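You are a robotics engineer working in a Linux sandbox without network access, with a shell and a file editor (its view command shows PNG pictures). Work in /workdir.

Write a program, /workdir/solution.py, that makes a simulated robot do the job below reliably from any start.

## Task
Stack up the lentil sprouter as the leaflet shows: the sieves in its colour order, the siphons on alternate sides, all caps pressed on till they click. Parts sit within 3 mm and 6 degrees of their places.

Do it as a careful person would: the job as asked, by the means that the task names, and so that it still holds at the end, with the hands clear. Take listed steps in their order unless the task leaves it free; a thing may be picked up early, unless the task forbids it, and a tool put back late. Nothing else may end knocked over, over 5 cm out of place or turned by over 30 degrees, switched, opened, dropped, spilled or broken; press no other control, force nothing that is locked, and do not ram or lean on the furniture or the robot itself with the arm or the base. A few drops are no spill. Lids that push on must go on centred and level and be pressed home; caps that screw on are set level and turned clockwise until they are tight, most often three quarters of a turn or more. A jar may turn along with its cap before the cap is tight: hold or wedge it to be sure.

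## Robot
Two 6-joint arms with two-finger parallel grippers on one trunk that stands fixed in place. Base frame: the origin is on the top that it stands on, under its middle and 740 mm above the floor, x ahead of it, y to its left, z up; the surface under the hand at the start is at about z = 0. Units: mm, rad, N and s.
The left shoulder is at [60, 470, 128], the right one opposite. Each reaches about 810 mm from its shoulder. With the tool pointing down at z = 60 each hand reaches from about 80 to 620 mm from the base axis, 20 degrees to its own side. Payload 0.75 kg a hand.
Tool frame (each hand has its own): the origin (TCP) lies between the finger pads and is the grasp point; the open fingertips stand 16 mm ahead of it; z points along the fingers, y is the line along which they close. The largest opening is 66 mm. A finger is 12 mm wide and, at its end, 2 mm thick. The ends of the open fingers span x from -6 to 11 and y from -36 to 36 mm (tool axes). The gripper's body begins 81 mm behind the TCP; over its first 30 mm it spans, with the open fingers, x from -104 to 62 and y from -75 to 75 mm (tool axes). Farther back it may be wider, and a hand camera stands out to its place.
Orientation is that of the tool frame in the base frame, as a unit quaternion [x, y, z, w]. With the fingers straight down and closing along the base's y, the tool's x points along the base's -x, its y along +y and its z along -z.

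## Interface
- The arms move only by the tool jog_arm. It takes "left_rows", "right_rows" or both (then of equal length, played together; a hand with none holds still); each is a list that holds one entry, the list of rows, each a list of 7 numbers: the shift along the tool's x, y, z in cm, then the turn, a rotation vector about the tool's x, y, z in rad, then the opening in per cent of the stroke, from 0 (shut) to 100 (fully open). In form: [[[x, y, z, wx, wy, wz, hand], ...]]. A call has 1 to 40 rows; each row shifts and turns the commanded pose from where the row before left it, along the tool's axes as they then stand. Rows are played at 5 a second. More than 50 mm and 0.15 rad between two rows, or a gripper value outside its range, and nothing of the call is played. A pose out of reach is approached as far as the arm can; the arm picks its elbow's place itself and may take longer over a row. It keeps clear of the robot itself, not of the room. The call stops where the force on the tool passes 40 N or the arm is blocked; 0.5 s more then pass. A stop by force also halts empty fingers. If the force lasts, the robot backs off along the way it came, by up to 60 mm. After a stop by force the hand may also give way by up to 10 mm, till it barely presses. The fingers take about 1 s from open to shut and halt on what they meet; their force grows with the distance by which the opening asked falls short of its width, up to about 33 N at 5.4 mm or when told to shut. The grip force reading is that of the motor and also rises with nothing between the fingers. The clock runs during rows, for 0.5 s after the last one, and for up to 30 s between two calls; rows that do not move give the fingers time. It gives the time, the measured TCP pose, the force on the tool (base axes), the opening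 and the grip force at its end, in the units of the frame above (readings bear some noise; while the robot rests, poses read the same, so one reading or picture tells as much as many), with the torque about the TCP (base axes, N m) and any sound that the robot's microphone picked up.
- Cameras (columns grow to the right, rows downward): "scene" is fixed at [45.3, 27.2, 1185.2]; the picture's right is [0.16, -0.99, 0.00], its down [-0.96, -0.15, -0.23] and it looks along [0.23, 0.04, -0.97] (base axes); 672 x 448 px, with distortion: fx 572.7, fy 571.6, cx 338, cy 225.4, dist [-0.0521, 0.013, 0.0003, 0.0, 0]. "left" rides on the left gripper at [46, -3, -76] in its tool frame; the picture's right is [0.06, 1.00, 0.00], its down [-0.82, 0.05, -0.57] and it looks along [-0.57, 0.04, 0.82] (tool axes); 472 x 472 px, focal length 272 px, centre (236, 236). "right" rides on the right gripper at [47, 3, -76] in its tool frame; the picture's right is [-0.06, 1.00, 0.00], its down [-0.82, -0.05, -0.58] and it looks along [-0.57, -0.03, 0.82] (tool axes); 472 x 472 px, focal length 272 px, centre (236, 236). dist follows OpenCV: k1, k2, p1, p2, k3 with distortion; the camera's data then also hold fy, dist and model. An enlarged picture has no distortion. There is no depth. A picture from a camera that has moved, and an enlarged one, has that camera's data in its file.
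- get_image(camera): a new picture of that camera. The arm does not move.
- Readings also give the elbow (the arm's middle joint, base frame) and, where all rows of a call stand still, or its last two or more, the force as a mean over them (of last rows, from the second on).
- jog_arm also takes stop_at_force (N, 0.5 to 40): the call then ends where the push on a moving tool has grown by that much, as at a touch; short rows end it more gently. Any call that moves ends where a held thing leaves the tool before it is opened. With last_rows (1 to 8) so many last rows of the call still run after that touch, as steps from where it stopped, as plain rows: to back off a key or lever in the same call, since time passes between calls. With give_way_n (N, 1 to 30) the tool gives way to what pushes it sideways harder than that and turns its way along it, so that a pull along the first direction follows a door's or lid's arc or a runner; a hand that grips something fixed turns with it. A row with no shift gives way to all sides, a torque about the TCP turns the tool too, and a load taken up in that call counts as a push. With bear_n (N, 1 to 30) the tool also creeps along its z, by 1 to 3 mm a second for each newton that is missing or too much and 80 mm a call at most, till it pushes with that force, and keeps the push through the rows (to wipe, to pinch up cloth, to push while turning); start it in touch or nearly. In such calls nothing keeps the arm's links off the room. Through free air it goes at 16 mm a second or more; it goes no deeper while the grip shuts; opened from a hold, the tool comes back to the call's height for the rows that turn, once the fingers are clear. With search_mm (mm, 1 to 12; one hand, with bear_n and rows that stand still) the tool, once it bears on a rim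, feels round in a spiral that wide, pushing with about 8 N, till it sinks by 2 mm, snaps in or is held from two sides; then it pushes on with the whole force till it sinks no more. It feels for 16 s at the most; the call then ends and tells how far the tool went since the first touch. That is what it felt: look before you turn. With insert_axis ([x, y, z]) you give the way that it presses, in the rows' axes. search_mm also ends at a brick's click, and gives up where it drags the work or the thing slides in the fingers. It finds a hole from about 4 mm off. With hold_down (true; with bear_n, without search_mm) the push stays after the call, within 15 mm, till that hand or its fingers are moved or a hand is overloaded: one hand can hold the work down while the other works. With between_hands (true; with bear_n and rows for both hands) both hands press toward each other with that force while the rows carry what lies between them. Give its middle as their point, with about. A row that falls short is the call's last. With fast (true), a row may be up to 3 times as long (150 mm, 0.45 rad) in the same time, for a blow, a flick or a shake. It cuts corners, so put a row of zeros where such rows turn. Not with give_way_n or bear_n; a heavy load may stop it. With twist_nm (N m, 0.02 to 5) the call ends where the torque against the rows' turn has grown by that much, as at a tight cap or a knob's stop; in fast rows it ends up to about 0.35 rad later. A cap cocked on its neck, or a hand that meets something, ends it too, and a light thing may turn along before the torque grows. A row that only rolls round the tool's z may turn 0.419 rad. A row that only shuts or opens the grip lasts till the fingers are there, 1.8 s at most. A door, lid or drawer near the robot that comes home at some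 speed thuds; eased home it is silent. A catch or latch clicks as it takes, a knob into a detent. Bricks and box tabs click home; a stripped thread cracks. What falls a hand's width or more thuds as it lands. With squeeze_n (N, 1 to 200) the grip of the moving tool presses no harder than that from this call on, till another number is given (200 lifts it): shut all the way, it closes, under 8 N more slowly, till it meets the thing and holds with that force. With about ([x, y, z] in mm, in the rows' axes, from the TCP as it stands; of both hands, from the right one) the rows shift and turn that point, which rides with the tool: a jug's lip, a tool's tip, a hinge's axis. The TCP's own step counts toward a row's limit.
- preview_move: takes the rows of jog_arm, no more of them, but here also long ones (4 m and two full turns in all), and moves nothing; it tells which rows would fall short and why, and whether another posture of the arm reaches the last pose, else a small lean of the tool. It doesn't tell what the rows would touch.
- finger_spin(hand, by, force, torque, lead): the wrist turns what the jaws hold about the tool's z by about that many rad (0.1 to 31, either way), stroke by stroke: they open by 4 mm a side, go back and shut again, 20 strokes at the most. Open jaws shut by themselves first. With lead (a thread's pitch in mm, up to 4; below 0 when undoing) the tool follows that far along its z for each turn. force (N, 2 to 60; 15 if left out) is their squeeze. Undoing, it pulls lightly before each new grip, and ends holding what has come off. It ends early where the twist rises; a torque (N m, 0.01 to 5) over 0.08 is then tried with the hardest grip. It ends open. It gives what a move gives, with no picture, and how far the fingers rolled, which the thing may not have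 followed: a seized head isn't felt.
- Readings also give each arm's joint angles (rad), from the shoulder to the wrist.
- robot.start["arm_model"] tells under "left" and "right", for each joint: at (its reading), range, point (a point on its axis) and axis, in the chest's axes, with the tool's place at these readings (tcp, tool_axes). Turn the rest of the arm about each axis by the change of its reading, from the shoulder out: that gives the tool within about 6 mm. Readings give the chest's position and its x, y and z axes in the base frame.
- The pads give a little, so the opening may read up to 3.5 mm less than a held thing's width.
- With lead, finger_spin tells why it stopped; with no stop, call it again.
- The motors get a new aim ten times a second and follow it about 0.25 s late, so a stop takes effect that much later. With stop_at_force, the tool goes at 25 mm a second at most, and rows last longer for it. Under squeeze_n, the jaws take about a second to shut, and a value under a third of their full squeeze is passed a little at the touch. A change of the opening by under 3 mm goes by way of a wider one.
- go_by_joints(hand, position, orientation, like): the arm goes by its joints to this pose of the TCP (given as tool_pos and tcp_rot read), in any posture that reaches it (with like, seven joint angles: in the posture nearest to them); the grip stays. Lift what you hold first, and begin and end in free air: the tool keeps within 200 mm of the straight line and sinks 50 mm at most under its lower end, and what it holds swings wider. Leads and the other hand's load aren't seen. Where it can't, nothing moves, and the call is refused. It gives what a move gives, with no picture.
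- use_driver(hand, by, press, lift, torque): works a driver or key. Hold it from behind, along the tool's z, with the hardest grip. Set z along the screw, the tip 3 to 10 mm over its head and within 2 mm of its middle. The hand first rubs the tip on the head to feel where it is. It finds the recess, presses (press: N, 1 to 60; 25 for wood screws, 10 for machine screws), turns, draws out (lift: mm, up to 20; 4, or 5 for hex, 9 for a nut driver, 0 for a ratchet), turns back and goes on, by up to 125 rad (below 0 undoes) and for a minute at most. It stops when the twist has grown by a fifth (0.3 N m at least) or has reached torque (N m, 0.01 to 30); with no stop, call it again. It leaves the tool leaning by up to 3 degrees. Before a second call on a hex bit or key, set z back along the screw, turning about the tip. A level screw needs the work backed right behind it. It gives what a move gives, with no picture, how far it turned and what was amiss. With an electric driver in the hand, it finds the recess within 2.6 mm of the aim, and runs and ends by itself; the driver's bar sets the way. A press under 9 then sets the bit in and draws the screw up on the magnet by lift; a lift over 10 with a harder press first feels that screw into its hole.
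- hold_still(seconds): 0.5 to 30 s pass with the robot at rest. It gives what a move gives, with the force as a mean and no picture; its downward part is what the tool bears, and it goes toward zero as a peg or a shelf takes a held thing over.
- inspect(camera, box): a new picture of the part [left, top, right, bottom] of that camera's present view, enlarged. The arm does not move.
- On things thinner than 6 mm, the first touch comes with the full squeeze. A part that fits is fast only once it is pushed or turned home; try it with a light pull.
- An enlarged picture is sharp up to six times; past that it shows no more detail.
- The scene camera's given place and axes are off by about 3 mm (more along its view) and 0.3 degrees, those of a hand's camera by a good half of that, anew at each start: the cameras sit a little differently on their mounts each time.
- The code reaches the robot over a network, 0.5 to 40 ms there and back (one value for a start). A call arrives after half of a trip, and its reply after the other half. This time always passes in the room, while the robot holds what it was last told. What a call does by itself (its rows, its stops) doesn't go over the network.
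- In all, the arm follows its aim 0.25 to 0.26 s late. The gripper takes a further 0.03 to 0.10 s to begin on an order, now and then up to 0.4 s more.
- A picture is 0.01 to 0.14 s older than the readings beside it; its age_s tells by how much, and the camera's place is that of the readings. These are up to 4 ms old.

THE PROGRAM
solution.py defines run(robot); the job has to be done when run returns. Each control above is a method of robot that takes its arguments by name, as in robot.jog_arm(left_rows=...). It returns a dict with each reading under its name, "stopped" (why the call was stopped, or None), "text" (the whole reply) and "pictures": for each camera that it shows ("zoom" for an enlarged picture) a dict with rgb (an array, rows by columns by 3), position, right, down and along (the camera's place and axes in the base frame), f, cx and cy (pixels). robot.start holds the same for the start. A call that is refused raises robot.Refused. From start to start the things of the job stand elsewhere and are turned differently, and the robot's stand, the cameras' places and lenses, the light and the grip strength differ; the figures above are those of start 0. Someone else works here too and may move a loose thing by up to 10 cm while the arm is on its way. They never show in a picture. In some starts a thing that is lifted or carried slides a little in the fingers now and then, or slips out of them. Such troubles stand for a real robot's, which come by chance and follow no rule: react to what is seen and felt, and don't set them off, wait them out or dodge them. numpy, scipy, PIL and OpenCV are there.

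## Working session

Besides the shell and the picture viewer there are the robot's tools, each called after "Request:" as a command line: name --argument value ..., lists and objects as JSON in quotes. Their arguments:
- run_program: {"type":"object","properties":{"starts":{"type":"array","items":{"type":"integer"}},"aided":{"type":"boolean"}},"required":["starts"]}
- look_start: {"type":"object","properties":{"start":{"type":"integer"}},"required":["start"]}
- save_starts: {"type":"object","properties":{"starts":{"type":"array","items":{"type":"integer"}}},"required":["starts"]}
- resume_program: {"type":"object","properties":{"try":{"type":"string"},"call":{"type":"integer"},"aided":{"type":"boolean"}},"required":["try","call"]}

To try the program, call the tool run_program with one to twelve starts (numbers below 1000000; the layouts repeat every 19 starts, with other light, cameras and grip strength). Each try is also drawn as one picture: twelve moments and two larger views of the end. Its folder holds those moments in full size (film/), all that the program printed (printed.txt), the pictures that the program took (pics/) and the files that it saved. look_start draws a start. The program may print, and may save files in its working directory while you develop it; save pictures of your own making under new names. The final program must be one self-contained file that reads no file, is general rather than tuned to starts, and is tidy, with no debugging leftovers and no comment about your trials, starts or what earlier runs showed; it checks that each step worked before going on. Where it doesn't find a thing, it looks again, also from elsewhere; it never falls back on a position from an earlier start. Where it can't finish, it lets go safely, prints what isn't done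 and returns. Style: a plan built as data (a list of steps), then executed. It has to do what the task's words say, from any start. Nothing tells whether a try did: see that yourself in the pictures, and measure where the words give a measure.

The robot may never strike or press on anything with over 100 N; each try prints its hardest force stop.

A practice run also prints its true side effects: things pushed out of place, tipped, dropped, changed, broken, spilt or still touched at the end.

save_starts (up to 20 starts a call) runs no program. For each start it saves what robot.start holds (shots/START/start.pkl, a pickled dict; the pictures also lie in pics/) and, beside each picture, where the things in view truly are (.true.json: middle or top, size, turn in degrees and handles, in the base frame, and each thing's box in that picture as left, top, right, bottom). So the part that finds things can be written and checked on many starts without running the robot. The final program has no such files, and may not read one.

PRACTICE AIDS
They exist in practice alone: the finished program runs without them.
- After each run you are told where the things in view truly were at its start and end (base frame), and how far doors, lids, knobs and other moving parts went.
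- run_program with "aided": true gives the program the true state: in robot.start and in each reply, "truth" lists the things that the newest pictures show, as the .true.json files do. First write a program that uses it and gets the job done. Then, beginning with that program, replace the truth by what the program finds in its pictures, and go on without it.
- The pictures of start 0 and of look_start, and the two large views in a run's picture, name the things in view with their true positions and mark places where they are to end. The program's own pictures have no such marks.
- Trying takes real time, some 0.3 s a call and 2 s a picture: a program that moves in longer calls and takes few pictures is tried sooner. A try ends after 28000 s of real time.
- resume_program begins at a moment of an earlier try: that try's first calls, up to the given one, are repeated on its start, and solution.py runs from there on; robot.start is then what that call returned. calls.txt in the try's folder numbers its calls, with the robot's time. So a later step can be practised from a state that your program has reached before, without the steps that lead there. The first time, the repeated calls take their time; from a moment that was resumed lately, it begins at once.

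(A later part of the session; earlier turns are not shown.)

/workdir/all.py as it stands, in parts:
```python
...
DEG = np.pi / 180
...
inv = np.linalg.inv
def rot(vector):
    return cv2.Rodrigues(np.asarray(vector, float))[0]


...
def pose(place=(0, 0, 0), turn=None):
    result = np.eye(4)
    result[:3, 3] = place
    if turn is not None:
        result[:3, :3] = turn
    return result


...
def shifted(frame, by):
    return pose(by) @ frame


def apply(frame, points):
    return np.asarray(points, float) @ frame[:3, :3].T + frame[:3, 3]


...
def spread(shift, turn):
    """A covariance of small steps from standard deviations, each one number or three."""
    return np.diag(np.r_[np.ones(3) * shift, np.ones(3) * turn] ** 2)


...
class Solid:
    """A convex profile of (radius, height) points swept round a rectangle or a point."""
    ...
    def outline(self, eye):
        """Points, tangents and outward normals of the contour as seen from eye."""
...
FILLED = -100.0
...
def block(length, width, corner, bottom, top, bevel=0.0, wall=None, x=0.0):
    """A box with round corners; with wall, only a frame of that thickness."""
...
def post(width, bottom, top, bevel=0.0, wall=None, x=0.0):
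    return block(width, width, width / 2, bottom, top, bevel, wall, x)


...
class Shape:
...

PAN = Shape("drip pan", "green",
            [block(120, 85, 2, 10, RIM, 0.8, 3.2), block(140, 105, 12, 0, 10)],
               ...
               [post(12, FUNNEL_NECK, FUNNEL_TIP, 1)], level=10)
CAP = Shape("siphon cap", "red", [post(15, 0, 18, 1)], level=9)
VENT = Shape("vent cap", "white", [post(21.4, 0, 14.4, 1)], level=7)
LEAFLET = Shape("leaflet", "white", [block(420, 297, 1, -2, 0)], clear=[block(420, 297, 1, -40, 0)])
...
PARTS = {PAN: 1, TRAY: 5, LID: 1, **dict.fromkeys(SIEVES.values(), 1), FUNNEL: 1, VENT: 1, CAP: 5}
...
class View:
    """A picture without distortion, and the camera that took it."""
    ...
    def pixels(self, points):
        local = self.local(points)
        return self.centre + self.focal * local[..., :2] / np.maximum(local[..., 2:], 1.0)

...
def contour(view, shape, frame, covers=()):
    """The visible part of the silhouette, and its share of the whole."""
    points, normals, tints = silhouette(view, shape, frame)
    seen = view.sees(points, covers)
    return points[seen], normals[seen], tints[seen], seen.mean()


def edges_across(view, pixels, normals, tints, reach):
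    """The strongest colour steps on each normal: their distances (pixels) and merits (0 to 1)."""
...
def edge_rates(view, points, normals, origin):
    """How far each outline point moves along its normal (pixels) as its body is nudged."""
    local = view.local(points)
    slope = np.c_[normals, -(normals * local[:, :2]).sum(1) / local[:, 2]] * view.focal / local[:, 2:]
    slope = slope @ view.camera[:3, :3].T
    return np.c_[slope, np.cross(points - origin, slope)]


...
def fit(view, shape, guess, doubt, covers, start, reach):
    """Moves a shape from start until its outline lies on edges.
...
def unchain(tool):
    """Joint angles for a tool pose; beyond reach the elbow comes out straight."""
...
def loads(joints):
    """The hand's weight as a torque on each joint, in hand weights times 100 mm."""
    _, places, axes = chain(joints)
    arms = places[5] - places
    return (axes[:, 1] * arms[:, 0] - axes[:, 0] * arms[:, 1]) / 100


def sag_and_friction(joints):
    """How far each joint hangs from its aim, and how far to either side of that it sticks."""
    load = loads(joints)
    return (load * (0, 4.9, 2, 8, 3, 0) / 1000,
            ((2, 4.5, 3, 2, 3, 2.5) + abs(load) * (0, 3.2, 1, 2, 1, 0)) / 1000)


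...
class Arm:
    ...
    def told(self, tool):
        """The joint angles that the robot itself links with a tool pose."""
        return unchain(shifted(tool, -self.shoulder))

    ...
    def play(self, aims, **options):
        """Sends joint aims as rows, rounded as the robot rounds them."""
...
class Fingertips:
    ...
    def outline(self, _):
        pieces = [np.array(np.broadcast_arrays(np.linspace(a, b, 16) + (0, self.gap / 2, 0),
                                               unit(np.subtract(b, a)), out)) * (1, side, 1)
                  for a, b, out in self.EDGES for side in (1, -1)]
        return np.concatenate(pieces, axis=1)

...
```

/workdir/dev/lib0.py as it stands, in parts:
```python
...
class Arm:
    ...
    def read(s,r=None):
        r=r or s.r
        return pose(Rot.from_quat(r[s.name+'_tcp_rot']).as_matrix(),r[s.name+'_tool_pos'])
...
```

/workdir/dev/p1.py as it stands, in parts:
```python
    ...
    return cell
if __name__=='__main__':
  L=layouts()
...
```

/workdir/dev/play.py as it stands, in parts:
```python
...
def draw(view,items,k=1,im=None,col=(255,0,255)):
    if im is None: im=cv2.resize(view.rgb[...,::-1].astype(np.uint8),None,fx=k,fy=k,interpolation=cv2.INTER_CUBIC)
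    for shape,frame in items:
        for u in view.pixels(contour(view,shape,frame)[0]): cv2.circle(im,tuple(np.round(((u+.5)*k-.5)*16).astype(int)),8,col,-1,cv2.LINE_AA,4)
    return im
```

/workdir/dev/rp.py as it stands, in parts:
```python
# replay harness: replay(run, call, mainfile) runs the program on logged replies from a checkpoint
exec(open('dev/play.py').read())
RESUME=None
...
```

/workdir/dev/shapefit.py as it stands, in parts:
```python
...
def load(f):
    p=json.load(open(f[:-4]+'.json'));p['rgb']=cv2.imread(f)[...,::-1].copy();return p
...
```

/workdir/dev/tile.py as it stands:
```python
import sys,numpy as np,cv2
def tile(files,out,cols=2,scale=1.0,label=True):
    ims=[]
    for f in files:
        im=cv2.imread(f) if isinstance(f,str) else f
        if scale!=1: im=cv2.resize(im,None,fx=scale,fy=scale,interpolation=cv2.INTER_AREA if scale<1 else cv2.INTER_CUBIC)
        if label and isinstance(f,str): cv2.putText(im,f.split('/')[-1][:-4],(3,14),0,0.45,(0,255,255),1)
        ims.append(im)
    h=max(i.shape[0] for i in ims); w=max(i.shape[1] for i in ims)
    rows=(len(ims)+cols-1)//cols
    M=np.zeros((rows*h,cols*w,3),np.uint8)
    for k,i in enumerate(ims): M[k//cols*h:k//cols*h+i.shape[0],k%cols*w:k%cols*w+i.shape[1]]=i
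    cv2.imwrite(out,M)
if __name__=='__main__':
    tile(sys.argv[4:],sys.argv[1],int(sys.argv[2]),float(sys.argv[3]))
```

```bash
cd /workdir && cat > dev/c2.py <<'E'
exec(open('dev/play.py').read())
from scipy.spatial import cKDTree
SH={s.name:s for s in [*PARTS,LEAFLET]}
D=[d for f in sorted(glob.glob('/tmp/views*.pkl')) for d in pickle.load(open(f,'rb'))]
def mkview(d):
    class L: frame=d['cam'];hand=None
    v=View(dict(rgb=cv2.imdecode(d['rgb'],1),f=d['f'],cx=d['c'][0]+.5,cy=d['c'][1]+.5),L);v.blocked=cv2.imdecode(d['blocked'],0);v.balls=d['balls'];return v
M={'lid':(dict(L=120,W=85,r=1.5,z0=7,bev=.8,l=113,w=78,r2=3,zb=0,cd=20.7,ct=20,cw=4,cx=-36,pd=7.7,pt=21,px=39,hw=14,hl=34,ht=29.7),
  lambda L,W,r,z0,bev,l,w,r2,zb,cd,ct,cw,cx,pd,pt,px,hw,hl,ht:Shape('lid','green',[block(L,W,r,z0,11,bev),block(l,w,r2,zb,z0)],[post(cd,11,ct,.5,cw,x=cx),post(pd,11,pt,1,x=px),block(hw,hl,4,11,ht,2.2)]),['L']),
 'drip pan':(dict(L=120,W=85,r=2,z0=10,bev=.8,wall=3.2,l=140,w=105,r2=12,zb=0),
  lambda L,W,r,z0,bev,wall,l,w,r2,zb:Shape('p','green',[block(L,W,r,z0,40,bev,wall),block(l,w,r2,zb,z0)]),['l']),
 'tray':(dict(L=120.2,W=85.2,r=8.2,z0=36.4,wall=2.95,dw=2.2,dx=23,dt=16,fl=8,pd=7.7,pt=20.5,px=42),
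  lambda L,W,r,z0,wall,dw,dx,dt,fl,pd,pt,px:Shape('t','white',[block(L,W,r,z0,40,.2,wall)],[block(dw,75.4,1,fl,dt,.6,x=dx),post(pd,fl,pt,1,x=px)]),['L']),
 'funnel':(dict(R=25,h=14.6,r=9.4,n=31.2,d=12,t=41.8),lambda R,h,r,n,d,t:Shape('f','white',[Solid([(FILLED,0),(R,0),(R,h),(r,n),(FILLED,n)])],[post(d,n,t,1)]),['R']),
 'vent cap':(dict(d=21.4,h=14.4,b=1),lambda d,h,b:Shape('v','white',[post(d,0,h,b)]),['d']),
 'siphon cap':(dict(d=15,h=18,b=1),lambda d,h,b:Shape('v','red',[post(d,0,h,b)]),['d'])}
if __name__=='__main__':
 for name in sys.argv[1:]:
  P,mk,fixed=M[name];E=[d for d in D if d['name']==name and d['scale']>.95 and d['support']>.7 and not(name=='drip pan' and d['stack'] and d['support']<.8)];E=E[::len(E)//70+1];V=[mkview(d) for d in E];K=[k for k in P if k not in fixed];print(name,len(E))
  for it in range(5):
    S=mk(**P);Sp=[mk(**{**P,k:P[k]+.05}) for k in K];H=np.eye(len(K))*5;g=np.zeros(len(K));sup=[];sc=[]
    for d,v in zip(E,V):
        cov=[(SH[n],F) for n,F in d['covers']]
        f=fit(v,S,d['pose'],spread(3,3*DEG),cov,d['pose'],2+d['scale']);d['pose']=f.pose;sup.append(f.support)
        if f.support<.5: continue
        p,n,t,_=contour(v,S,f.pose,cov);u=v.pixels(p);w=max(.7,.22*d['scale'])*(1.6 if it<2 else 1)
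        pl,me=edges_across(v,u,n,t,3*w);lk=me*np.exp(-.5*(pl/w)**2);c=lk.argmax(1);r=pl[np.arange(len(p)),c];wt=lk.max(1)/w**2;sc.append(lk.max(1).mean())
        J=[]
        for s in Sp:
            eye=apply(inv(f.pose),v.eye);q=apply(f.pose,np.vstack([so.outline(eye)[0] for so in s.opaque]));dd,i=cKDTree(q).query(p);j=((v.pixels(q[i])-u)*n).sum(1)/.05;J.append(np.where(abs(j)<2.5*d['scale'],j,0))
        A=np.c_[np.array(J).T,edge_rates(v,p,n,f.pose[:3,3])];N=A.T@(A*wt[:,None]);b=A.T@(wt*r);k=len(K)
        Ni=inv(N[k:,k:]+inv(spread(3,3*DEG)));H+=N[:k,:k]-N[:k,k:]@Ni@N[k:,:k];g+=b[:k]-N[:k,k:]@Ni@b[k:]
    dx=np.linalg.solve(H,g)*1.4
    for k,x in zip(K,dx): P[k]=round(float(P[k]+x),2)
    for k in('bev','b'):
        if k in P: P[k]=max(P[k],.1)
    print('%.3f %.3f'%(np.mean(sup),np.mean(sc)),P,flush=True)
  print('sd',np.sqrt(np.diag(inv(H))))
  ims=[]
  for d,v in sorted(zip(E,V),key=lambda x:-x[0]['scale']*x[0]['share'])[:36:3]:
    im=draw(v,[(mk(**P),d['pose'])],3);u=v.pixels(apply(d['pose'],S.skin))*3;a=np.clip(u.min(0)-20,0,None).astype(int);b=(u.max(0)+20).astype(int);im=im[a[1]:b[1],a[0]:b[0]];k=480/max(im.shape);ims.append(cv2.resize(im,None,fx=k,fy=k,interpolation=cv2.INTER_AREA))
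  tile(ims,'view/fit_%s.jpg'%name[:3],4)
E
export OMP_NUM_THREADS=1; python3 dev/c2.py lid funnel "vent cap" "siphon cap" > /tmp/o1 2>&1 & python3 dev/c2.py "drip pan" tray > /tmp/o2 2>&1; wait; cat /tmp/o1 /tmp/o2
```

```text
lid 46
0.956 0.448 {'L': 120, 'W': 84.93, 'r': 1.76, 'z0': 7.17, 'bev': 1.02, 'l': 112.77, 'w': 78.32, 'r2': 3.53, 'zb': 0.17, 'cd': 20.87, 'ct': 20.07, 'cw': 4.18, 'cx': -35.99, 'pd': 7.59, 'pt': 20.64, 'px': 39.14, 'hw': 14.13, 'hl': 33.8, 'ht': 29.63}
0.961 0.453 {'L': 120, 'W': 84.96, 'r': 1.83, 'z0': 7.25, 'bev': 1.18, 'l': 112.77, 'w': 78.57, 'r2': 3.85, 'zb': 0.31, 'cd': 21.04, 'ct': 20.08, 'cw': 4.24, 'cx': -35.97, 'pd': 7.52, 'pt': 20.24, 'px': 39.55, 'hw': 14.25, 'hl': 33.66, 'ht': 29.54}
0.964 0.418 {'L': 120, 'W': 84.95, 'r': 1.9, 'z0': 7.17, 'bev': 1.34, 'l': 112.63, 'w': 78.61, 'r2': 3.97, 'zb': 0.29, 'cd': 21.16, 'ct': 20.04, 'cw': 4.31, 'cx': -35.92, 'pd': 7.53, 'pt': 19.95, 'px': 39.83, 'hw': 14.41, 'hl': 33.59, 'ht': 29.42}
0.963 0.416 {'L': 120, 'W': 84.97, 'r': 1.95, 'z0': 7.07, 'bev': 1.4, 'l': 112.61, 'w': 78.67, 'r2': 4.04, 'zb': 0.24, 'cd': 21.26, 'ct': 19.98, 'cw': 4.36, 'cx': -35.93, 'pd': 7.63, 'pt': 19.85, 'px': 40.06, 'hw': 14.5, 'hl': 33.51, 'ht': 29.36}
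0.964 0.418 {'L': 120, 'W': 84.98, 'r': 1.95, 'z0': 7.03, 'bev': 1.52, 'l': 112.6, 'w': 78.66, 'r2': 4.08, 'zb': 0.2, 'cd': 21.38, 'ct': 19.87, 'cw': 4.42, 'cx': -35.93, 'pd': 7.68, 'pt': 19.73, 'px': 40.09, 'hw': 14.59, 'hl': 33.41, 'ht': 29.26}
sd [0.05 0.09 0.07 0.07 0.18 0.1  0.24 0.1  0.05 0.07 0.04 0.04 0.09 0.13 0.07 0.1  0.08 0.1 ]
funnel 7
0.926 0.616 {'R': 25, 'h': 14.97, 'r': 9.56, 'n': 31.6, 'd': 12.09, 't': 42.2}
0.926 0.619 {'R': 25, 'h': 15.15, 'r': 9.68, 'n': 31.8, 'd': 12.04, 't': 42.44}
0.926 0.598 {'R': 25, 'h': 15.44, 'r': 9.78, 'n': 31.92, 'd': 12.03, 't': 42.66}
0.926 0.599 {'R': 25, 'h': 15.47, 'r': 9.81, 'n': 31.91, 'd': 12.02, 't': 42.69}
0.925 0.594 {'R': 25, 'h': 15.47, 'r': 9.81, 'n': 31.9, 'd': 12.05, 't': 42.67}
sd [0.27 0.33 0.3  0.17 0.33]
vent cap 66
0.946 0.720 {'d': 21.4, 'h': 14.68, 'b': 1.5}
0.946 0.723 {'d': 21.4, 'h': 14.89, 'b': 1.86}
0.948 0.695 {'d': 21.4, 'h': 14.91, 'b': 1.95}
0.947 0.694 {'d': 21.4, 'h': 14.9, 'b': 1.98}
0.950 0.694 {'d': 21.4, 'h': 14.9, 'b': 2.0}
sd [0.15 0.14]
siphon cap 42
0.985 0.760 {'d': 15, 'h': 17.86, 'b': 1.46}
0.987 0.763 {'d': 15, 'h': 17.91, 'b': 1.52}
0.989 0.748 {'d': 15, 'h': 18.0, 'b': 1.56}
0.990 0.752 {'d': 15, 'h': 18.08, 'b': 1.58}
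0.990 0.752 {'d': 15, 'h': 18.15, 'b': 1.59}
sd [0.3  0.31]
drip pan 6
0.901 0.469 {'L': 120.86, 'W': 86.15, 'r': 1.73, 'z0': 10.51, 'bev': 0.92, 'wall': 3.27, 'l': 140, 'w': 104.84, 'r2': 12.49, 'zb': -0.4}
0.948 0.489 {'L': 121.34, 'W': 86.78, 'r': 1.4, 'z0': 10.84, 'bev': 1.23, 'wall': 3.63, 'l': 140, 'w': 104.82, 'r2': 12.68, 'zb': -0.45}
0.953 0.453 {'L': 121.79, 'W': 87.01, 'r': 1.37, 'z0': 10.99, 'bev': 1.28, 'wall': 3.82, 'l': 140, 'w': 104.69, 'r2': 12.6, 'zb': -0.61}
0.952 0.457 {'L': 121.81, 'W': 87.06, 'r': 1.14, 'z0': 11.0, 'bev': 1.25, 'wall': 3.83, 'l': 140, 'w': 104.71, 'r2': 12.49, 'zb': -0.68}
0.952 0.457 {'L': 121.82, 'W': 87.06, 'r': 1.0, 'z0': 11.01, 'bev': 1.2, 'wall': 3.82, 'l': 140, 'w': 104.71, 'r2': 12.4, 'zb': -0.74}
sd [0.17 0.14 0.26 0.28 0.28 0.11 0.16 0.22 0.29]
tray 65
0.875 0.509 {'L': 120.2, 'W': 85.16, 'r': 8.38, 'z0': 36.3, 'wall': 2.99, 'dw': 2.01, 'dx': 23.16, 'dt': 15.77, 'fl': 7.21, 'pd': 7.61, 'pt': 20.28, 'px': 42.06}
0.879 0.513 {'L': 120.2, 'W': 85.15, 'r': 8.59, 'z0': 36.29, 'wall': 3.0, 'dw': 2.05, 'dx': 23.31, 'dt': 15.11, 'fl': 7.14, 'pd': 7.6, 'pt': 20.25, 'px': 42.02}
0.881 0.479 {'L': 120.2, 'W': 85.16, 'r': 8.58, 'z0': 36.29, 'wall': 3.03, 'dw': 2.34, 'dx': 23.38, 'dt': 14.54, 'fl': 7.2, 'pd': 7.62, 'pt': 20.21, 'px': 41.96}
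0.883 0.485 {'L': 120.2, 'W': 85.16, 'r': 8.58, 'z0': 36.3, 'wall': 3.04, 'dw': 2.5, 'dx': 23.42, 'dt': 14.27, 'fl': 7.29, 'pd': 7.71, 'pt': 20.16, 'px': 41.93}
0.881 0.487 {'L': 120.2, 'W': 85.18, 'r': 8.58, 'z0': 36.31, 'wall': 3.04, 'dw': 2.57, 'dx': 23.41, 'dt': 14.17, 'fl': 7.31, 'pd': 7.75, 'pt': 20.17, 'px': 41.92}
sd [0.07 0.05 0.02 0.01 0.04 0.03 0.06 0.05 0.04 0.08 0.04]
```

```bash
cd /workdir && python3 dev/tile.py view/a.jpg 1 1 view/fit_lid.jpg && python3 - <<'E'
import cv2,numpy as np
a=cv2.imread('view/fit_lid.jpg');b=cv2.imread('view/fit_dri.jpg');print(a.shape,b.shape)
cv2.imwrite('view/a.jpg',np.vstack([a[:a.shape[0]*2//3],b]))
E
```

```text
(1440, 1920, 3) (442, 1920, 3)
```

View /workdir/view/a.jpg

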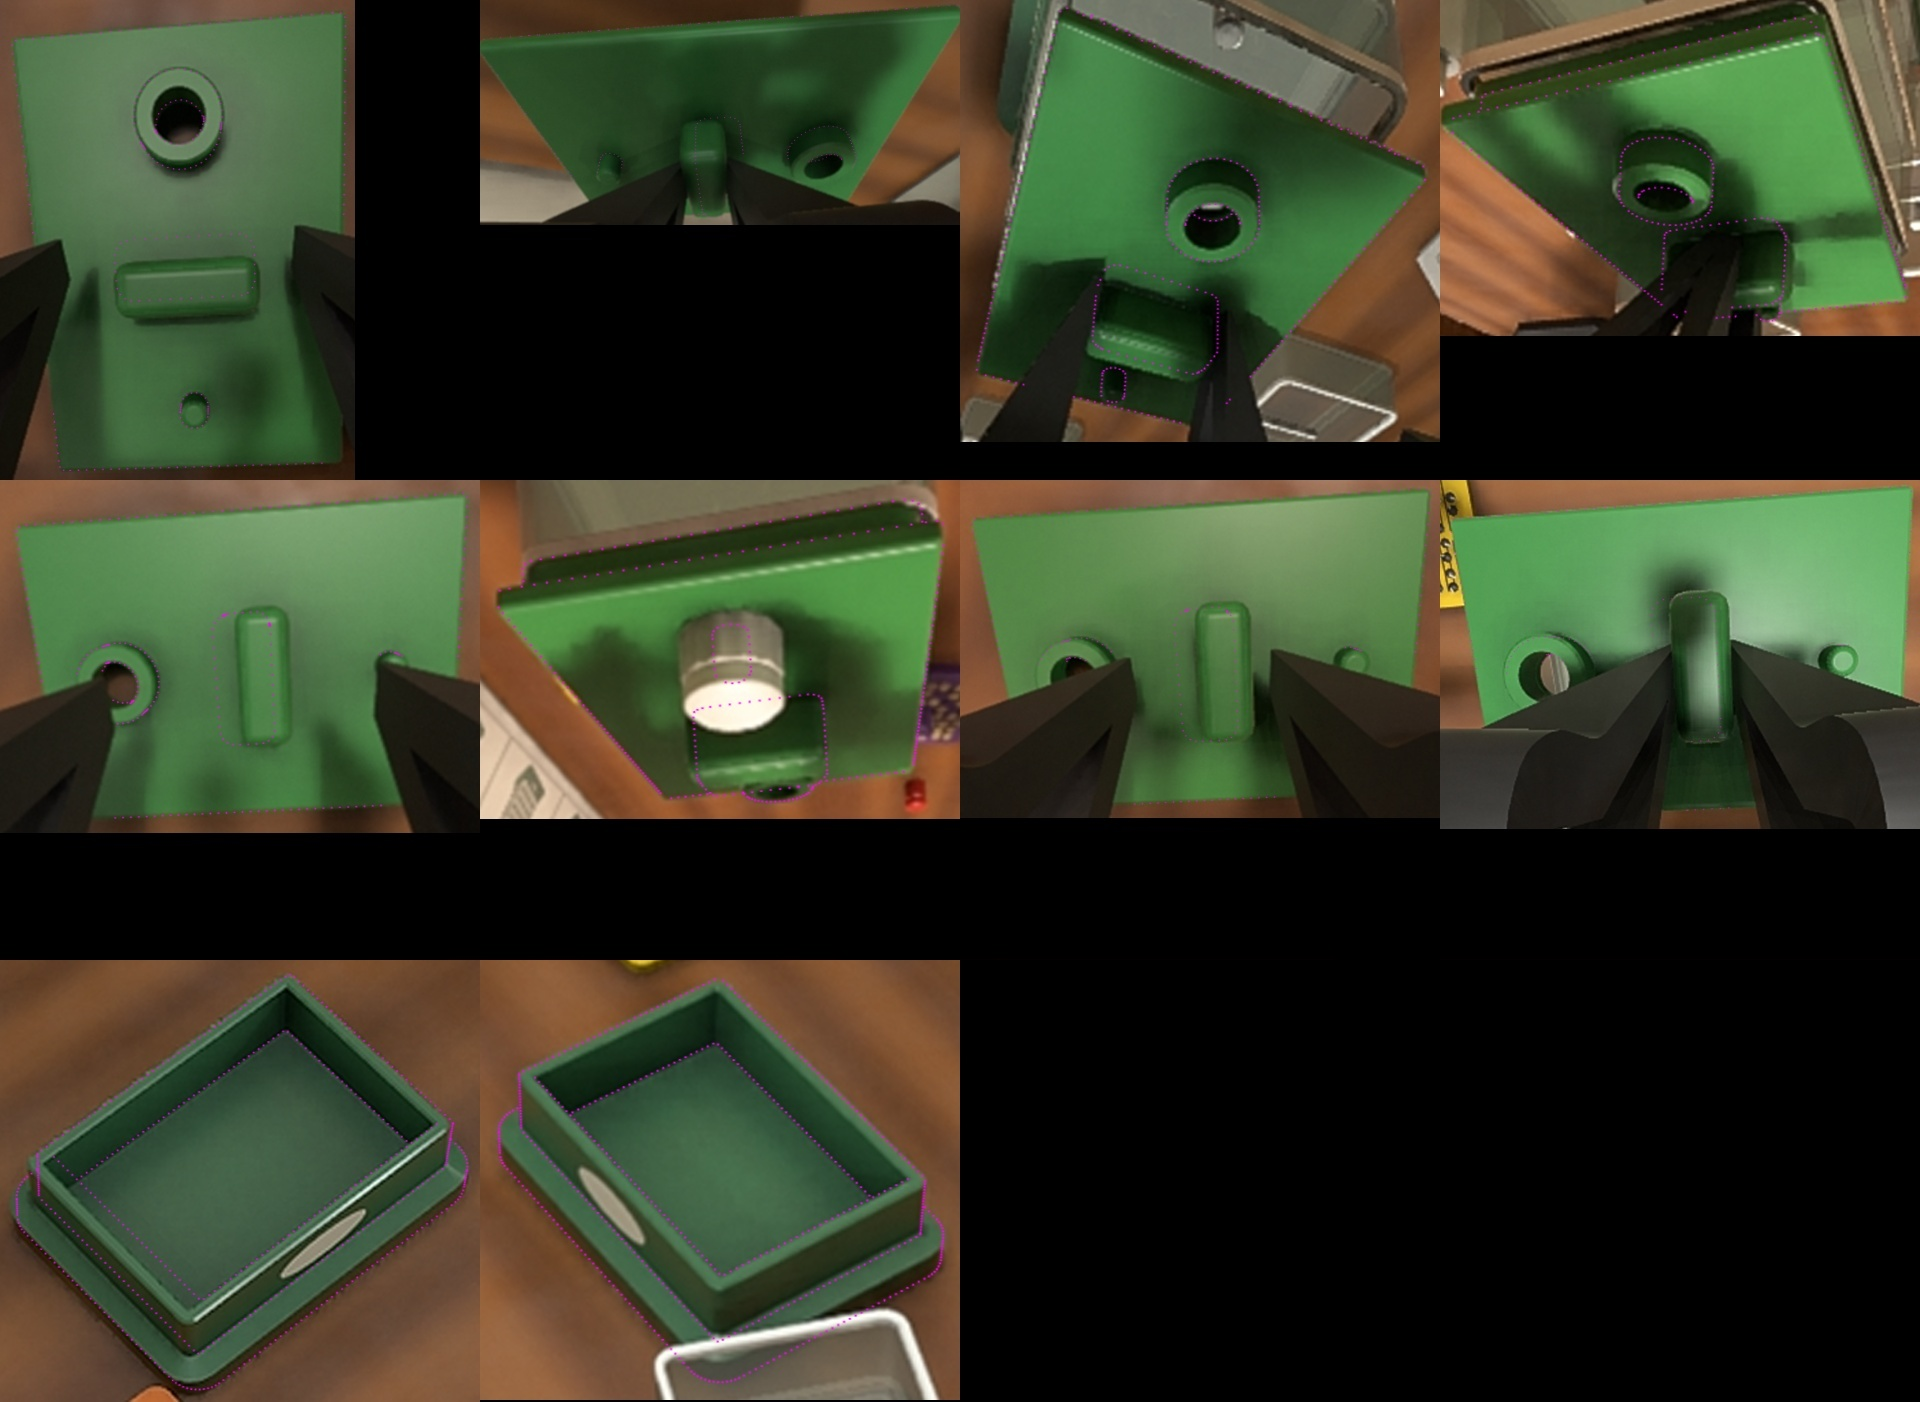

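```bash
cd /workdir && python3 - <<'E'
s=open('dev/c2.py').read()
s=s.replace("hw=14,hl=34,ht=29.7)","hw=14,hl=34,ht=29.7,hx=4)").replace("hw,hl,ht:","hw,hl,ht,hx:").replace("11,ht,2.2)","11,ht,2.2,x=hx)").replace("pt=21,px=39","pt=20,px=40").replace("cd=20.7","cd=21.3").replace("ct,.5,cw","ct,.8,cw")
s=s.replace("L=120,W=85,r=2,z0=10,bev=.8,wall=3.2","L=122,W=87,r=1.2,z0=10.5,bev=1,wall=4").replace("d['scale']>.95","d['scale']>(.6 if name in('drip pan','funnel') else .95)")
open('dev/c2.py','w').write(s)
E
export OMP_NUM_THREADS=1; python3 dev/c2.py lid > /tmp/o1 2>&1 & python3 dev/c2.py "drip pan" funnel > /tmp/o2 2>&1; wait; tail -n2 /tmp/o1;  grep -B1 -E "^sd" /tmp/o2; python3 - <<'E'
import json
seen={}
for s in range(38):
  for c in('scene','left','right'):
    for t in json.load(open(f'/workdir/shots/{s}/pics/000_{c}.true.json'))['things']:
        seen.setdefault((t['name'],str(t.get('size')),str(t.get('foot_top_z'))),0)
print(*sorted(seen),sep='\n')
E
```

```text
0.968 0.449 {'L': 120, 'W': 84.84, 'r': 1.93, 'z0': 6.57, 'bev': 1.88, 'l': 112.34, 'w': 78.43, 'r2': 4.26, 'zb': -0.36, 'cd': 21.72, 'ct': 19.75, 'cw': 4.67, 'cx': -35.83, 'pd': 7.75, 'pt': 19.26, 'px': 40.28, 'hw': 13.28, 'hl': 35.2, 'ht': 28.61, 'hx': 4.82}
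sd [0.04 0.1  0.08 0.08 0.18 0.1  0.24 0.11 0.05 0.07 0.04 0.05 0.09 0.13 0.08 0.06 0.07 0.08 0.05]
0.976 0.446 {'L': 122.97, 'W': 87.91, 'r': 2.75, 'z0': 10.88, 'bev': 1.13, 'wall': 3.88, 'l': 140, 'w': 104.37, 'r2': 12.16, 'zb': -0.19}
sd [0.12 0.09 0.18 0.26 0.26 0.07 0.1  0.16 0.28]
--
0.927 0.567 {'R': 25, 'h': 15.24, 'r': 9.85, 'n': 31.79, 'd': 11.95, 't': 42.75}
sd [0.23 0.32 0.27 0.15 0.29]Traceback (most recent call last):
  File "<stdin>", line 5, in <module>
FileNotFoundError: [Errno 2] No such file or directory: '/workdir/shots/0/pics/000_scene.true.json'
```

```bash
cd /workdir && python3 - <<'E'
import json,glob
seen={}
for f in glob.glob('shots/*/pics/*.true.json'):
    for t in json.load(open(f))['things']:
        seen.setdefault(t['name'].rstrip(' 0123456789'),t)
for k,t in seen.items(): print({a:b for a,b in t.items() if a not in('box','centre','yaw','tilt')})
import cv2,numpy as np
a=cv2.imread('view/fit_fun.jpg');b=cv2.imread('view/fit_dri.jpg');c=cv2.imread('view/fit_tra.jpg');print(a.shape,b.shape)
cv2.imwrite('view/a.jpg',np.vstack([cv2.resize(x[:x.shape[0]*n//3],(1600,x.shape[0]*n//3*1600//x.shape[1])) for x,n in((a,1),(b,2),(c,1))]))
E
```

```text
{'name': 'drip pan', 'size': [140.0, 105.0, 40.0], 'foot_top_z': [0.0, 40.0]}
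{'name': 'sprouting tray', 'size': [120.0, 85.0, 40.0], 'foot_top_z': [0.0, 40.0]}
{'name': 'green seed sieve', 'size': [76.0, 76.0, 18.0], 'foot_top_z': [0.0, 19.0]}
{'name': 'orange seed sieve', 'size': [76.0, 76.0, 18.0], 'foot_top_z': [0.0, 19.0]}
{'name': 'blue seed sieve', 'size': [76.0, 76.0, 18.0], 'foot_top_z': [0.0, 19.0]}
{'name': 'yellow seed sieve', 'size': [76.0, 76.0, 18.0], 'foot_top_z': [0.0, 19.0]}
{'name': 'purple seed sieve', 'size': [76.0, 76.0, 18.0], 'foot_top_z': [0.0, 19.0]}
{'name': 'sprouter lid', 'size': [120.0, 85.0, 30.0], 'foot_top_z': [0.0, 30.0]}
{'name': 'watering funnel', 'size': [50.0, 50.0, 42.0], 'foot_top_z': [0.0, 42.0]}
{'name': 'siphon cap', 'size': [15.0, 15.0, 18.0], 'foot_top_z': [0.0, 19.0]}
(960, 1920, 3) (960, 1920, 3)
```

View /workdir/view/a.jpg

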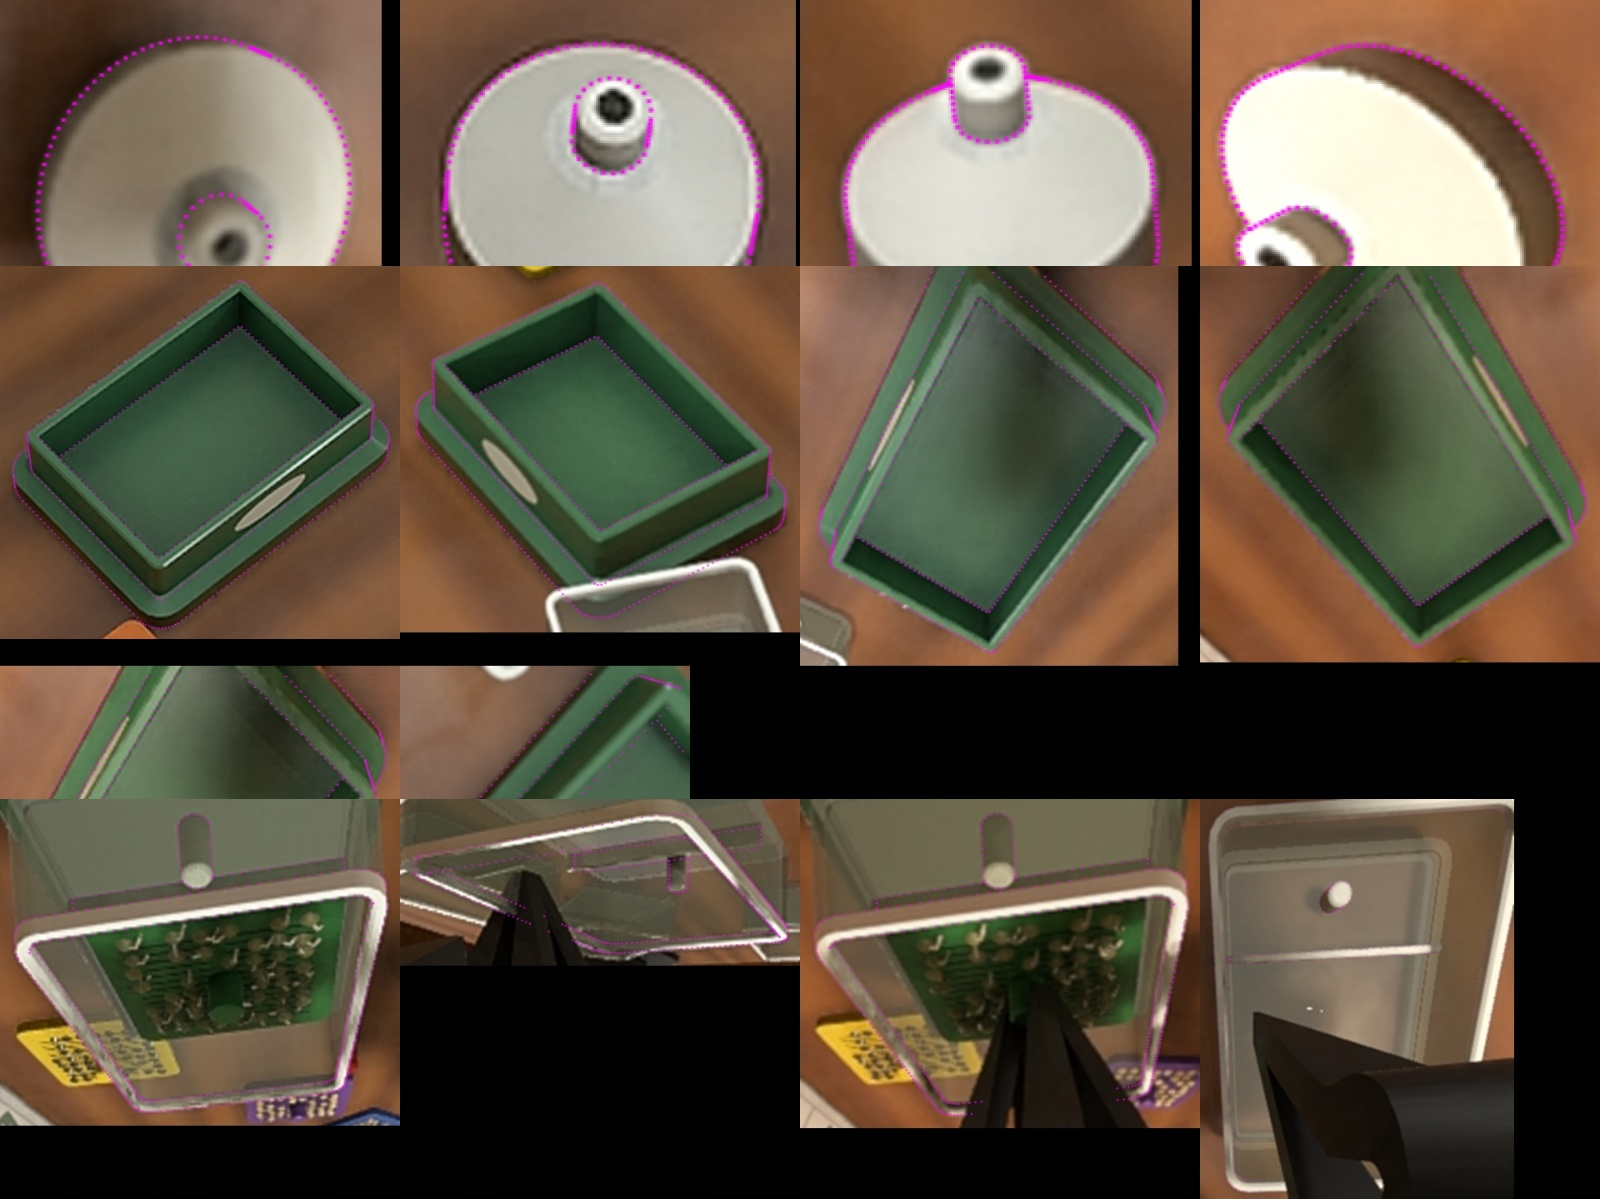

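```bash
cd /workdir && grep -E "^\[(1(5[89]|6|7)[0-9]?)\]" runs/016_start1/trace.txt | cut -c1-140; grep -hE "hover|near|held" runs/016_*/trace.txt | awk '{printf "%s:%s:%s ", $2,$4,$NF} NR%9==0{print ""}'; echo; python3 - <<'E'
import pickle
L=pickle.load(open('runs/016_start1/log.pkl','rb'))
for k in (171,174,177,178):
    n,kw,r=L[k];print(k,n,len(list(kw.values())[0][0]),{a:b for a,b in r.items() if a not in('text','truth','pictures') and 'chest' not in a and 'elbow' not in a and 'torque' not in a})
E
```

```text
[158] CHECKPOINT 2
[158] siphon cap 1.8938130954493588 left (0, np.float64(-0.13962634015954636))
[161] hover H sipho 1.00/1.00
[163] near H sipho 0.98/1.00
[164] settle [ 0.13  1.1  -0.54]
[165] gap 14.0
[167] held H sipho 0.88/0.41
[170] high H
[170] high H tray 0.91/0.36 sipho 0.99/0.41
[170] off high [ 1.24 -0.03 54.07  0.73  0.37  0.23] [355.41  25.52  31.56] ([358.0, -7.0, 103.0], 68.0, 3, [94.0, 113.0])
[173] mid H
[173] mid H tray 0.80/0.28 sipho 1.00/0.41
[173] off mid [ 1.02 -3.3  32.51 -0.11 -0.03 -0.03] [355.42  25.53  31.56] ([358.0, -10.0, 82.0], 68.0, 4, [72.0, 92.0])
[176] entry H
[176] entry H tray 0.81/0.29 sipho 1.00/0.41
[176] off entry [ 3.44 -2.52 25.06 -0.64 -0.32 -0.2 ] [355.42  25.52  31.56] ([361.0, -10.0, 75.0], 68.0, 4, [65.0, 85.0])
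[178] press snap
hover:tray:0.94/0.65 near:tray:0.84/0.52 held:tray:0.75/0.33 hover:green:1.00/0.99 near:green:1.00/0.80 held:green:1.00/0.51 hover:sipho:1.00/1.00 near:sipho:0.98/1.00 held:sipho:0.88/0.41 
hover:tray:0.95/0.80 near:tray:0.86/0.67 held:tray:0.99/0.32 hover:lid:1.00/1.00 near:lid:1.00/0.85 held:lid:1.00/0.74 hover:vent:0.99/1.00 near:vent:0.94/1.00 held:vent:1.00/0.61 
hover:tray:0.99/0.65 near:tray:0.85/0.52 held:tray:0.58/0.32 hover:green:0.99/0.95 hover:green:1.00/0.95 near:green:0.98/0.85 held:green:0.96/0.56 hover:sipho:1.00/1.00 near:sipho:1.00/1.00 
held:sipho:0.85/0.56 hover:tray:0.88/0.79 near:tray:0.78/0.71 held:tray:0.96/0.33 hover:lid:0.99/0.69 near:lid:1.00/0.48 held:lid:0.84/0.46 hover:vent:1.00/1.00 near:vent:1.00/1.00 
held:vent:0.93/0.64 hover:tray:0.90/0.67 near:tray:0.83/0.54 held:tray:0.80/0.31 hover:green:0.98/1.00 near:green:0.96/0.84 held:green:0.98/0.54 hover:sipho:1.00/1.00 near:sipho:1.00/1.00 
held:sipho:1.00/0.56 hover:tray:0.78/0.62 near:tray:0.79/0.41 held:tray:0.90/0.11 hover:lid:1.00/0.82 near:lid:1.00/0.83 held:lid:0.85/0.64 hover:vent:1.00/1.00 near:vent:1.00/1.00 
held:vent:0.91/0.64 hover:tray:0.90/0.66 near:tray:0.77/0.53 held:tray:0.65/0.32 hover:green:1.00/1.00 hover:green:1.00/0.95 near:green:0.98/0.85 held:green:0.98/0.55 hover:sipho:0.95/1.00 
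near:sipho:1.00/1.00 held:sipho:1.00/0.39 hover:tray:0.86/0.79 near:tray:0.76/0.67 held:tray:0.70/0.32 hover:lid:1.00/0.77 near:lid:1.00/0.57 held:lid:0.92/0.49 hover:vent:1.00/1.00 
near:vent:1.00/1.00 held:vent:1.00/0.61 hover:tray:0.91/0.65 near:tray:0.90/0.51 held:tray:0.63/0.29 hover:green:1.00/0.95 hover:green:1.00/0.93 near:green:1.00/0.80 held:green:0.99/0.54 
hover:sipho:0.97/1.00 near:sipho:0.99/1.00 held:sipho:1.00/0.39 hover:tray:0.82/0.59 near:tray:0.71/0.34 held:tray:0.64/0.08 hover:lid:0.99/0.80 near:lid:1.00/0.58 held:lid:0.90/0.50 
hover:vent:1.00/1.00 near:vent:1.00/1.00 held:vent:0.97/0.64 
171 jog_arm 6 {'stopped': None, 'time': 219.8, 'left_tool_pos': [356.1, -8.4, 97.0], 'left_tcp_rot': [0.71, -0.695, 0.084, 0.072], 'left_force': [4.1, -7.4, 4.1], 'left_finger_gap': 14.0, 'left_grip_force': 32.5, 'left_joint angles': [0.977, 0.637, 0.0, 1.073, 0.115, 1.237, 2.541], 'right_tool_pos': [318.6, -470.3, 303.2], 'right_tcp_rot': [0.003, 1.0, -0.002, 0.005], 'right_force': [3.6, -0.1, 0.8], 'right_finger_gap': 66.1, 'right_grip_force': 0.0, 'right_joint angles': [0.002, -0.309, 0.0, 1.641, -0.003, 1.801, 0.005], "left joints allow a turn about the tool's z of": [5.585, -0.524]}
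174 jog_arm 6 {'stopped': None, 'time': 221.6, 'left_tool_pos': [358.6, -7.3, 89.8], 'left_tcp_rot': [0.709, -0.696, 0.089, 0.074], 'left_force': [6.4, -9.0, 2.3], 'left_finger_gap': 14.0, 'left_grip_force': 33.0, 'left_joint angles': [0.972, 0.637, 0.0, 1.1, 0.119, 1.203, 2.529], 'right_tool_pos': [318.5, -470.3, 303.4], 'right_tcp_rot': [0.003, 1.0, -0.002, 0.005], 'right_force': [2.1, 0.8, -0.2], 'right_finger_gap': 66.1, 'right_grip_force': 0.0, 'right_joint angles': [0.002, -0.309, 0.0, 1.641, -0.003, 1.801, 0.005], "left joints allow a turn about the tool's z of": [5.585, -0.524]}
177 jog_arm 9 {'stopped': None, 'time': 224.0, 'left_tool_pos': [358.6, -6.8, 78.2], 'left_tcp_rot': [0.71, -0.695, 0.088, 0.074], 'left_force': [1.7, -2.6, 3.4], 'left_finger_gap': 14.0, 'left_grip_force': 33.1, 'left_joint angles': [0.972, 0.646, 0.0, 1.122, 0.119, 1.173, 2.527], 'right_tool_pos': [318.4, -470.4, 303.7], 'right_tcp_rot': [0.003, 1.0, -0.002, 0.005], 'right_force': [2.6, -0.6, -0.2], 'right_finger_gap': 66.1, 'right_grip_force': 0.1, 'right_joint angles': [0.002, -0.311, 0.0, 1.641, -0.005, 1.803, 0.005], "left joints allow a turn about the tool's z of": [5.585, -0.524]}
178 jog_arm 5 {'stopped': 'stopped in row 5 (left hand): it sank and bears again, or is held from two sides; the commanded pose is now the measured one', 'time': 228.4, 'left_tool_pos': [356.7, -6.1, 65.0], 'left_tcp_rot': [0.708, -0.696, 0.088, 0.078], 'left_force': [-0.7, 1.9, 1.7], 'left_mean force': [1.93, -3.79, 10.74], 'left_finger_gap': 14.1, 'left_grip_force': 32.9, 'left_joint angles': [0.972, 0.651, 0.0, 1.161, 0.131, 1.129, 2.515], 'right_tool_pos': [318.2, -470.5, 304.0], 'right_tcp_rot': [0.003, 1.0, -0.002, 0.005], 'right_force': [-0.6, 0.3, 0.8], 'right_mean force': [2.92, 0.04, 0.24], 'right_finger_gap':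 66.1, 'right_grip_force': 0.1, 'right_joint angles': [0.002, -0.311, 0.0, 1.641, -0.003, 1.803, 0.005], "left joints allow a turn about the tool's z of": [5.585, -0.524], 'the left tool went since the first touch': [-2.0, 1.0, -12.1], 'heard': 'snap', 'stopped in row 5 (left hand)': 'it sank and bears again, or is held from two sides; the commanded pose is now the measured one'}
```

```bash
cd /workdir && cat dev/plot.py; cat > dev/k7.py <<'E'
exec(open('dev/play.py').read())
def series(run):
    L=pickle.load(open(f'runs/{run}/log.pkl','rb'));out=[]
    for name,side in(('left',1),('right',-1)):
        sh=np.array([60,470*side,128.]);aim=None;told=lambda T:unchain(shifted(T,-sh));prev=None
        for k,(n,kw,r) in enumerate(L):
            if name+'_tool_pos' not in r: continue
            q=told(pose(r[name+'_tool_pos'],Rotation.from_quat(r[name+'_tcp_rot']).as_matrix()))
            if n=='go_by_joints' and kw['hand']==name: aim=pose(kw['position'],Rotation.from_quat(kw['orientation']).as_matrix())
            elif n=='jog_arm' and name+'_rows' in kw and aim is not None:
                A=[told(aim)]
                for row in kw[name+'_rows'][0]: aim=aim@pose(10*np.array(row[:3]),rot(row[3:6]));A.append(told(aim))
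                if len(kw)>1 or r['stopped']: aim=None
                else: out.append(dict(run=run,arm=name,k=k,A=np.array(A),q0=prev,q=q,load=loads(q),gap=r[name+'_finger_gap']))
            prev=q
    return out
if __name__=='__main__':
  np.set_printoptions(precision=1)
  S=series(sys.argv[1])
  for d in S:
    if d['arm']==sys.argv[2] and int(sys.argv[3])<=d['k']<=int(sys.argv[4]):
        sag,fr=sag_and_friction(d['q']);print(d['k'],'dA',(d['A'][-1]-d['A'][0])*1e3,'dq',(d['q']-d['q0'])*1e3,'lead',(d['A'][-1]-d['q']+sag)*1e3,'fr',fr[1:3]*1e3)
E
python3 dev/k7.py 016_start1 left 158 177;python3 dev/k7.py 016_start1 right 200 240
```

```text
import numpy as np,cv2
COL=[(200,0,0),(0,0,220),(0,150,0),(0,150,200),(200,0,200),(0,0,0),(120,120,120)]
def plot(series,title='',w=330,h=240,line=False):
    im=np.full((h,w,3),255,np.uint8)
    X=np.concatenate([np.ravel(s[0]) for s in series]);Y=np.concatenate([np.ravel(s[1]) for s in series])
    x0,x1,y0,y1=X.min(),X.max()+1e-9,Y.min(),Y.max()+1e-9
    f=lambda x,y:(int(40+(x-x0)/(x1-x0)*(w-50)),int(h-20-(y-y0)/(y1-y0)*(h-40)))
    if y0<0<y1: cv2.line(im,f(x0,0),f(x1,0),(200,200,200))
    if x0<0<x1: cv2.line(im,f(0,y0),f(0,y1),(200,200,200))
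    for s,c in zip(series,COL*9):
        P=[f(x,y) for x,y in zip(s[0],s[1])]
        for i,p in enumerate(P):
            cv2.circle(im,p,2,c,-1)
            if line and i: cv2.line(im,P[i-1],p,c)
    for t,p in ((title,(60,12)),('%.3g'%y1,(0,25)),('%.3g'%y0,(0,h-20)),('%.3g'%x0,(35,h-4)),('%.3g'%x1,(w-45,h-4))): cv2.putText(im,t,p,0,0.4,(0,0,0))
    return im
160 dA [-172.8 -411.9  800.7  -24.3 -233.8  349.3] dq [-173.2 -424.6  797.   -20.3 -234.6  341.3] lead [ -1.2 -16.4   8.9  -3.1  -3.3  10.9] fr [16.2  5.6]
162 dA [   1.9   99.6   60.1   -1.9 -133.2    4.2] dq [  -0.2   68.1   60.3   -2.5 -129.6    9.5] lead [ 1.  15.   8.3 -2.5 -6.9  5.6] fr [16.2  5.4]
164 dA [ -1.7  44.7  29.1  -0.6 -75.4  -2.9] dq [  0.1  45.4  26.6  -1.6 -74.8  -0.3] lead [-0.8 14.3 10.6 -1.5 -7.4  2.9] fr [16.2  5.3]
165 dA [0. 0. 0. 0. 0. 0.] dq [ 2.5  0.4  0.9 -6.5 -3.   8.9] lead [-3.3 13.9  9.7  5.  -4.4 -5.9] fr [16.2  5.3]
166 dA [   0.  -140.7 -106.     1.5  208.3   -3.6] dq [  -1.2 -107.5  -90.2    3.9  206.    -9.9] lead [ -2.1 -19.3  -5.6   2.6  -2.1   0.4] fr [16.2  5.6]
168 dA [  152.9   502.9  -851.2   -84.9    81.6 -2448.9] dq [  152.3   471.7  -848.5   -81.2    79.7 -2446.8] lead [-1.5 20.6 -7.1 -0.5  0.7 -1.7] fr [21.9  6.2]
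171 dA [  -0.9  -14.2   91.1   -8.3 -102.6   21.5] dq [ -2.4   3.7  68.3  -4.7 -92.5  10.3] lead [-0.   2.7 15.7 -4.1 -9.2  9.4] fr [21.9  6.2]
174 dA [  7.7  -8.8  27.   -3.7 -33.6   6.2] dq [  5.9  -1.5  28.5  -5.  -36.4  13.6] lead [ 1.8 -4.5 14.2 -2.8 -6.4  2. ] fr [21.9  6.2]
177 dA [ -3.5  34.4  14.8   3.1 -21.9  -3.1] dq [  0.6   8.4  24.3  -1.7 -30.6   1.8] lead [-2.3 21.5  4.8  2.   2.2 -2.9] fr [21.9  6.2]
200 dA [-253.2  263.5 -477.7  278.7 -260.9 3045. ] dq [-257.   225.5 -464.6  284.  -258.1 3039.4] lead [  4.9  15.   -9.6 -11.6  -3.3   5.9] fr [21.8  6.2]
203 dA [  6.   -4.4  29.7  -8.5 -23.4   5.9] dq [  6.8  -0.8  13.9 -13.1 -21.4   5. ] lead [ 4.1 11.5  6.2 -6.9 -5.3  6.7] fr [21.8  6.2]
206 dA [  0.3  13.6  22.5  -2.8 -25.   -9.3] dq [  0.9   8.7  27.3   0.4 -29.5  -4.9] lead [  3.5  16.5   1.3 -10.1  -0.7   2.3] fr [21.8  6.2]
209 dA [ -1.4   3.9  27.9   0.8 -32.8  -5.3] dq [  0.5   4.1  16.4  -3.  -26.1   2.1] lead [ 1.6 16.3 12.8 -6.3 -7.4 -5.1] fr [21.8  6.2]
212 dA [   2.2   15.6 -102.4   -9.   106.    25. ] dq [ -0.3  17.1 -79.5  -0.6  92.4  11. ] lead [  4.2  14.9 -10.1 -14.7   6.1   8.9] fr [21.9  6.2]
215 dA [  0.7 -20.4  31.2   3.  -28.6 -13. ] dq [  1.2   0.    9.4  -2.2 -10.9  -2. ] lead [  3.7  -5.5  11.6  -9.5 -11.6  -2.1] fr [21.9  6.2]
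218 dA [ -5.6   7.3  28.    1.8 -32.1  -7.2] dq [ -1.4   0.2  28.9   1.1 -32.7 -11.4] lead [ -0.5   1.6  10.7  -8.8 -11.    2.1] fr [21.9  6.2]
221 dA [ -4.9 -48.4 -17.9  17.3  22.8  -1.1] dq [ -4.7  -9.6 -11.6  12.8  20.9  -1.6] lead [ -0.7 -37.2   4.4  -4.3  -9.1   2.5] fr [21.8  6.2]
224 dA [ -0.2   4.3  28.3  -1.  -31.6  -8.3] dq [ -1.9  -2.2  27.8   5.5 -38.1  -7.9] lead [  1.  -30.7   5.  -10.9  -2.5   2. ] fr [21.8  6.2]
227 dA [  3.8   5.4  25.3  -1.3 -31.2  -5.5] dq [  0.6  -4.7  24.   -0.6 -27.   -4.5] lead [  4.2 -20.7   6.3 -11.6  -6.8   0.9] fr [21.8  6.2]
230 dA [ -6.8 -14.7 -51.9   7.4  65.5   8.6] dq [ -1.   -4.5 -35.1   1.1  53.2   5. ] lead [ -1.6 -31.  -10.5  -5.3   5.5   4.5] fr [21.8  6.2]
233 dA [  5.7   2.8  38.1  -3.  -35.3  -8.1] dq [ -1.2  -6.7  25.8   3.9 -27.5  -6.1] lead [  5.4 -21.6   1.8 -12.2  -2.4   2.5] fr [21.7  6.2]
236 dA [  2.8  16.4  24.7  -0.7 -31.9  -1.7] dq [  4.4  -0.7  22.4  -6.3 -33.1   1.7] lead [ 3.8 -4.5  4.1 -6.5 -1.1 -0.9] fr [21.7  6.2]
239 dA [  1.5  32.4 -80.4  -6.2  70.1  19.5] dq [  2.5   9.6 -61.8  -3.3  59.9  10.3] lead [  2.8  18.5 -14.6  -9.4   9.1   8.3] fr [21.8  6.2]
```

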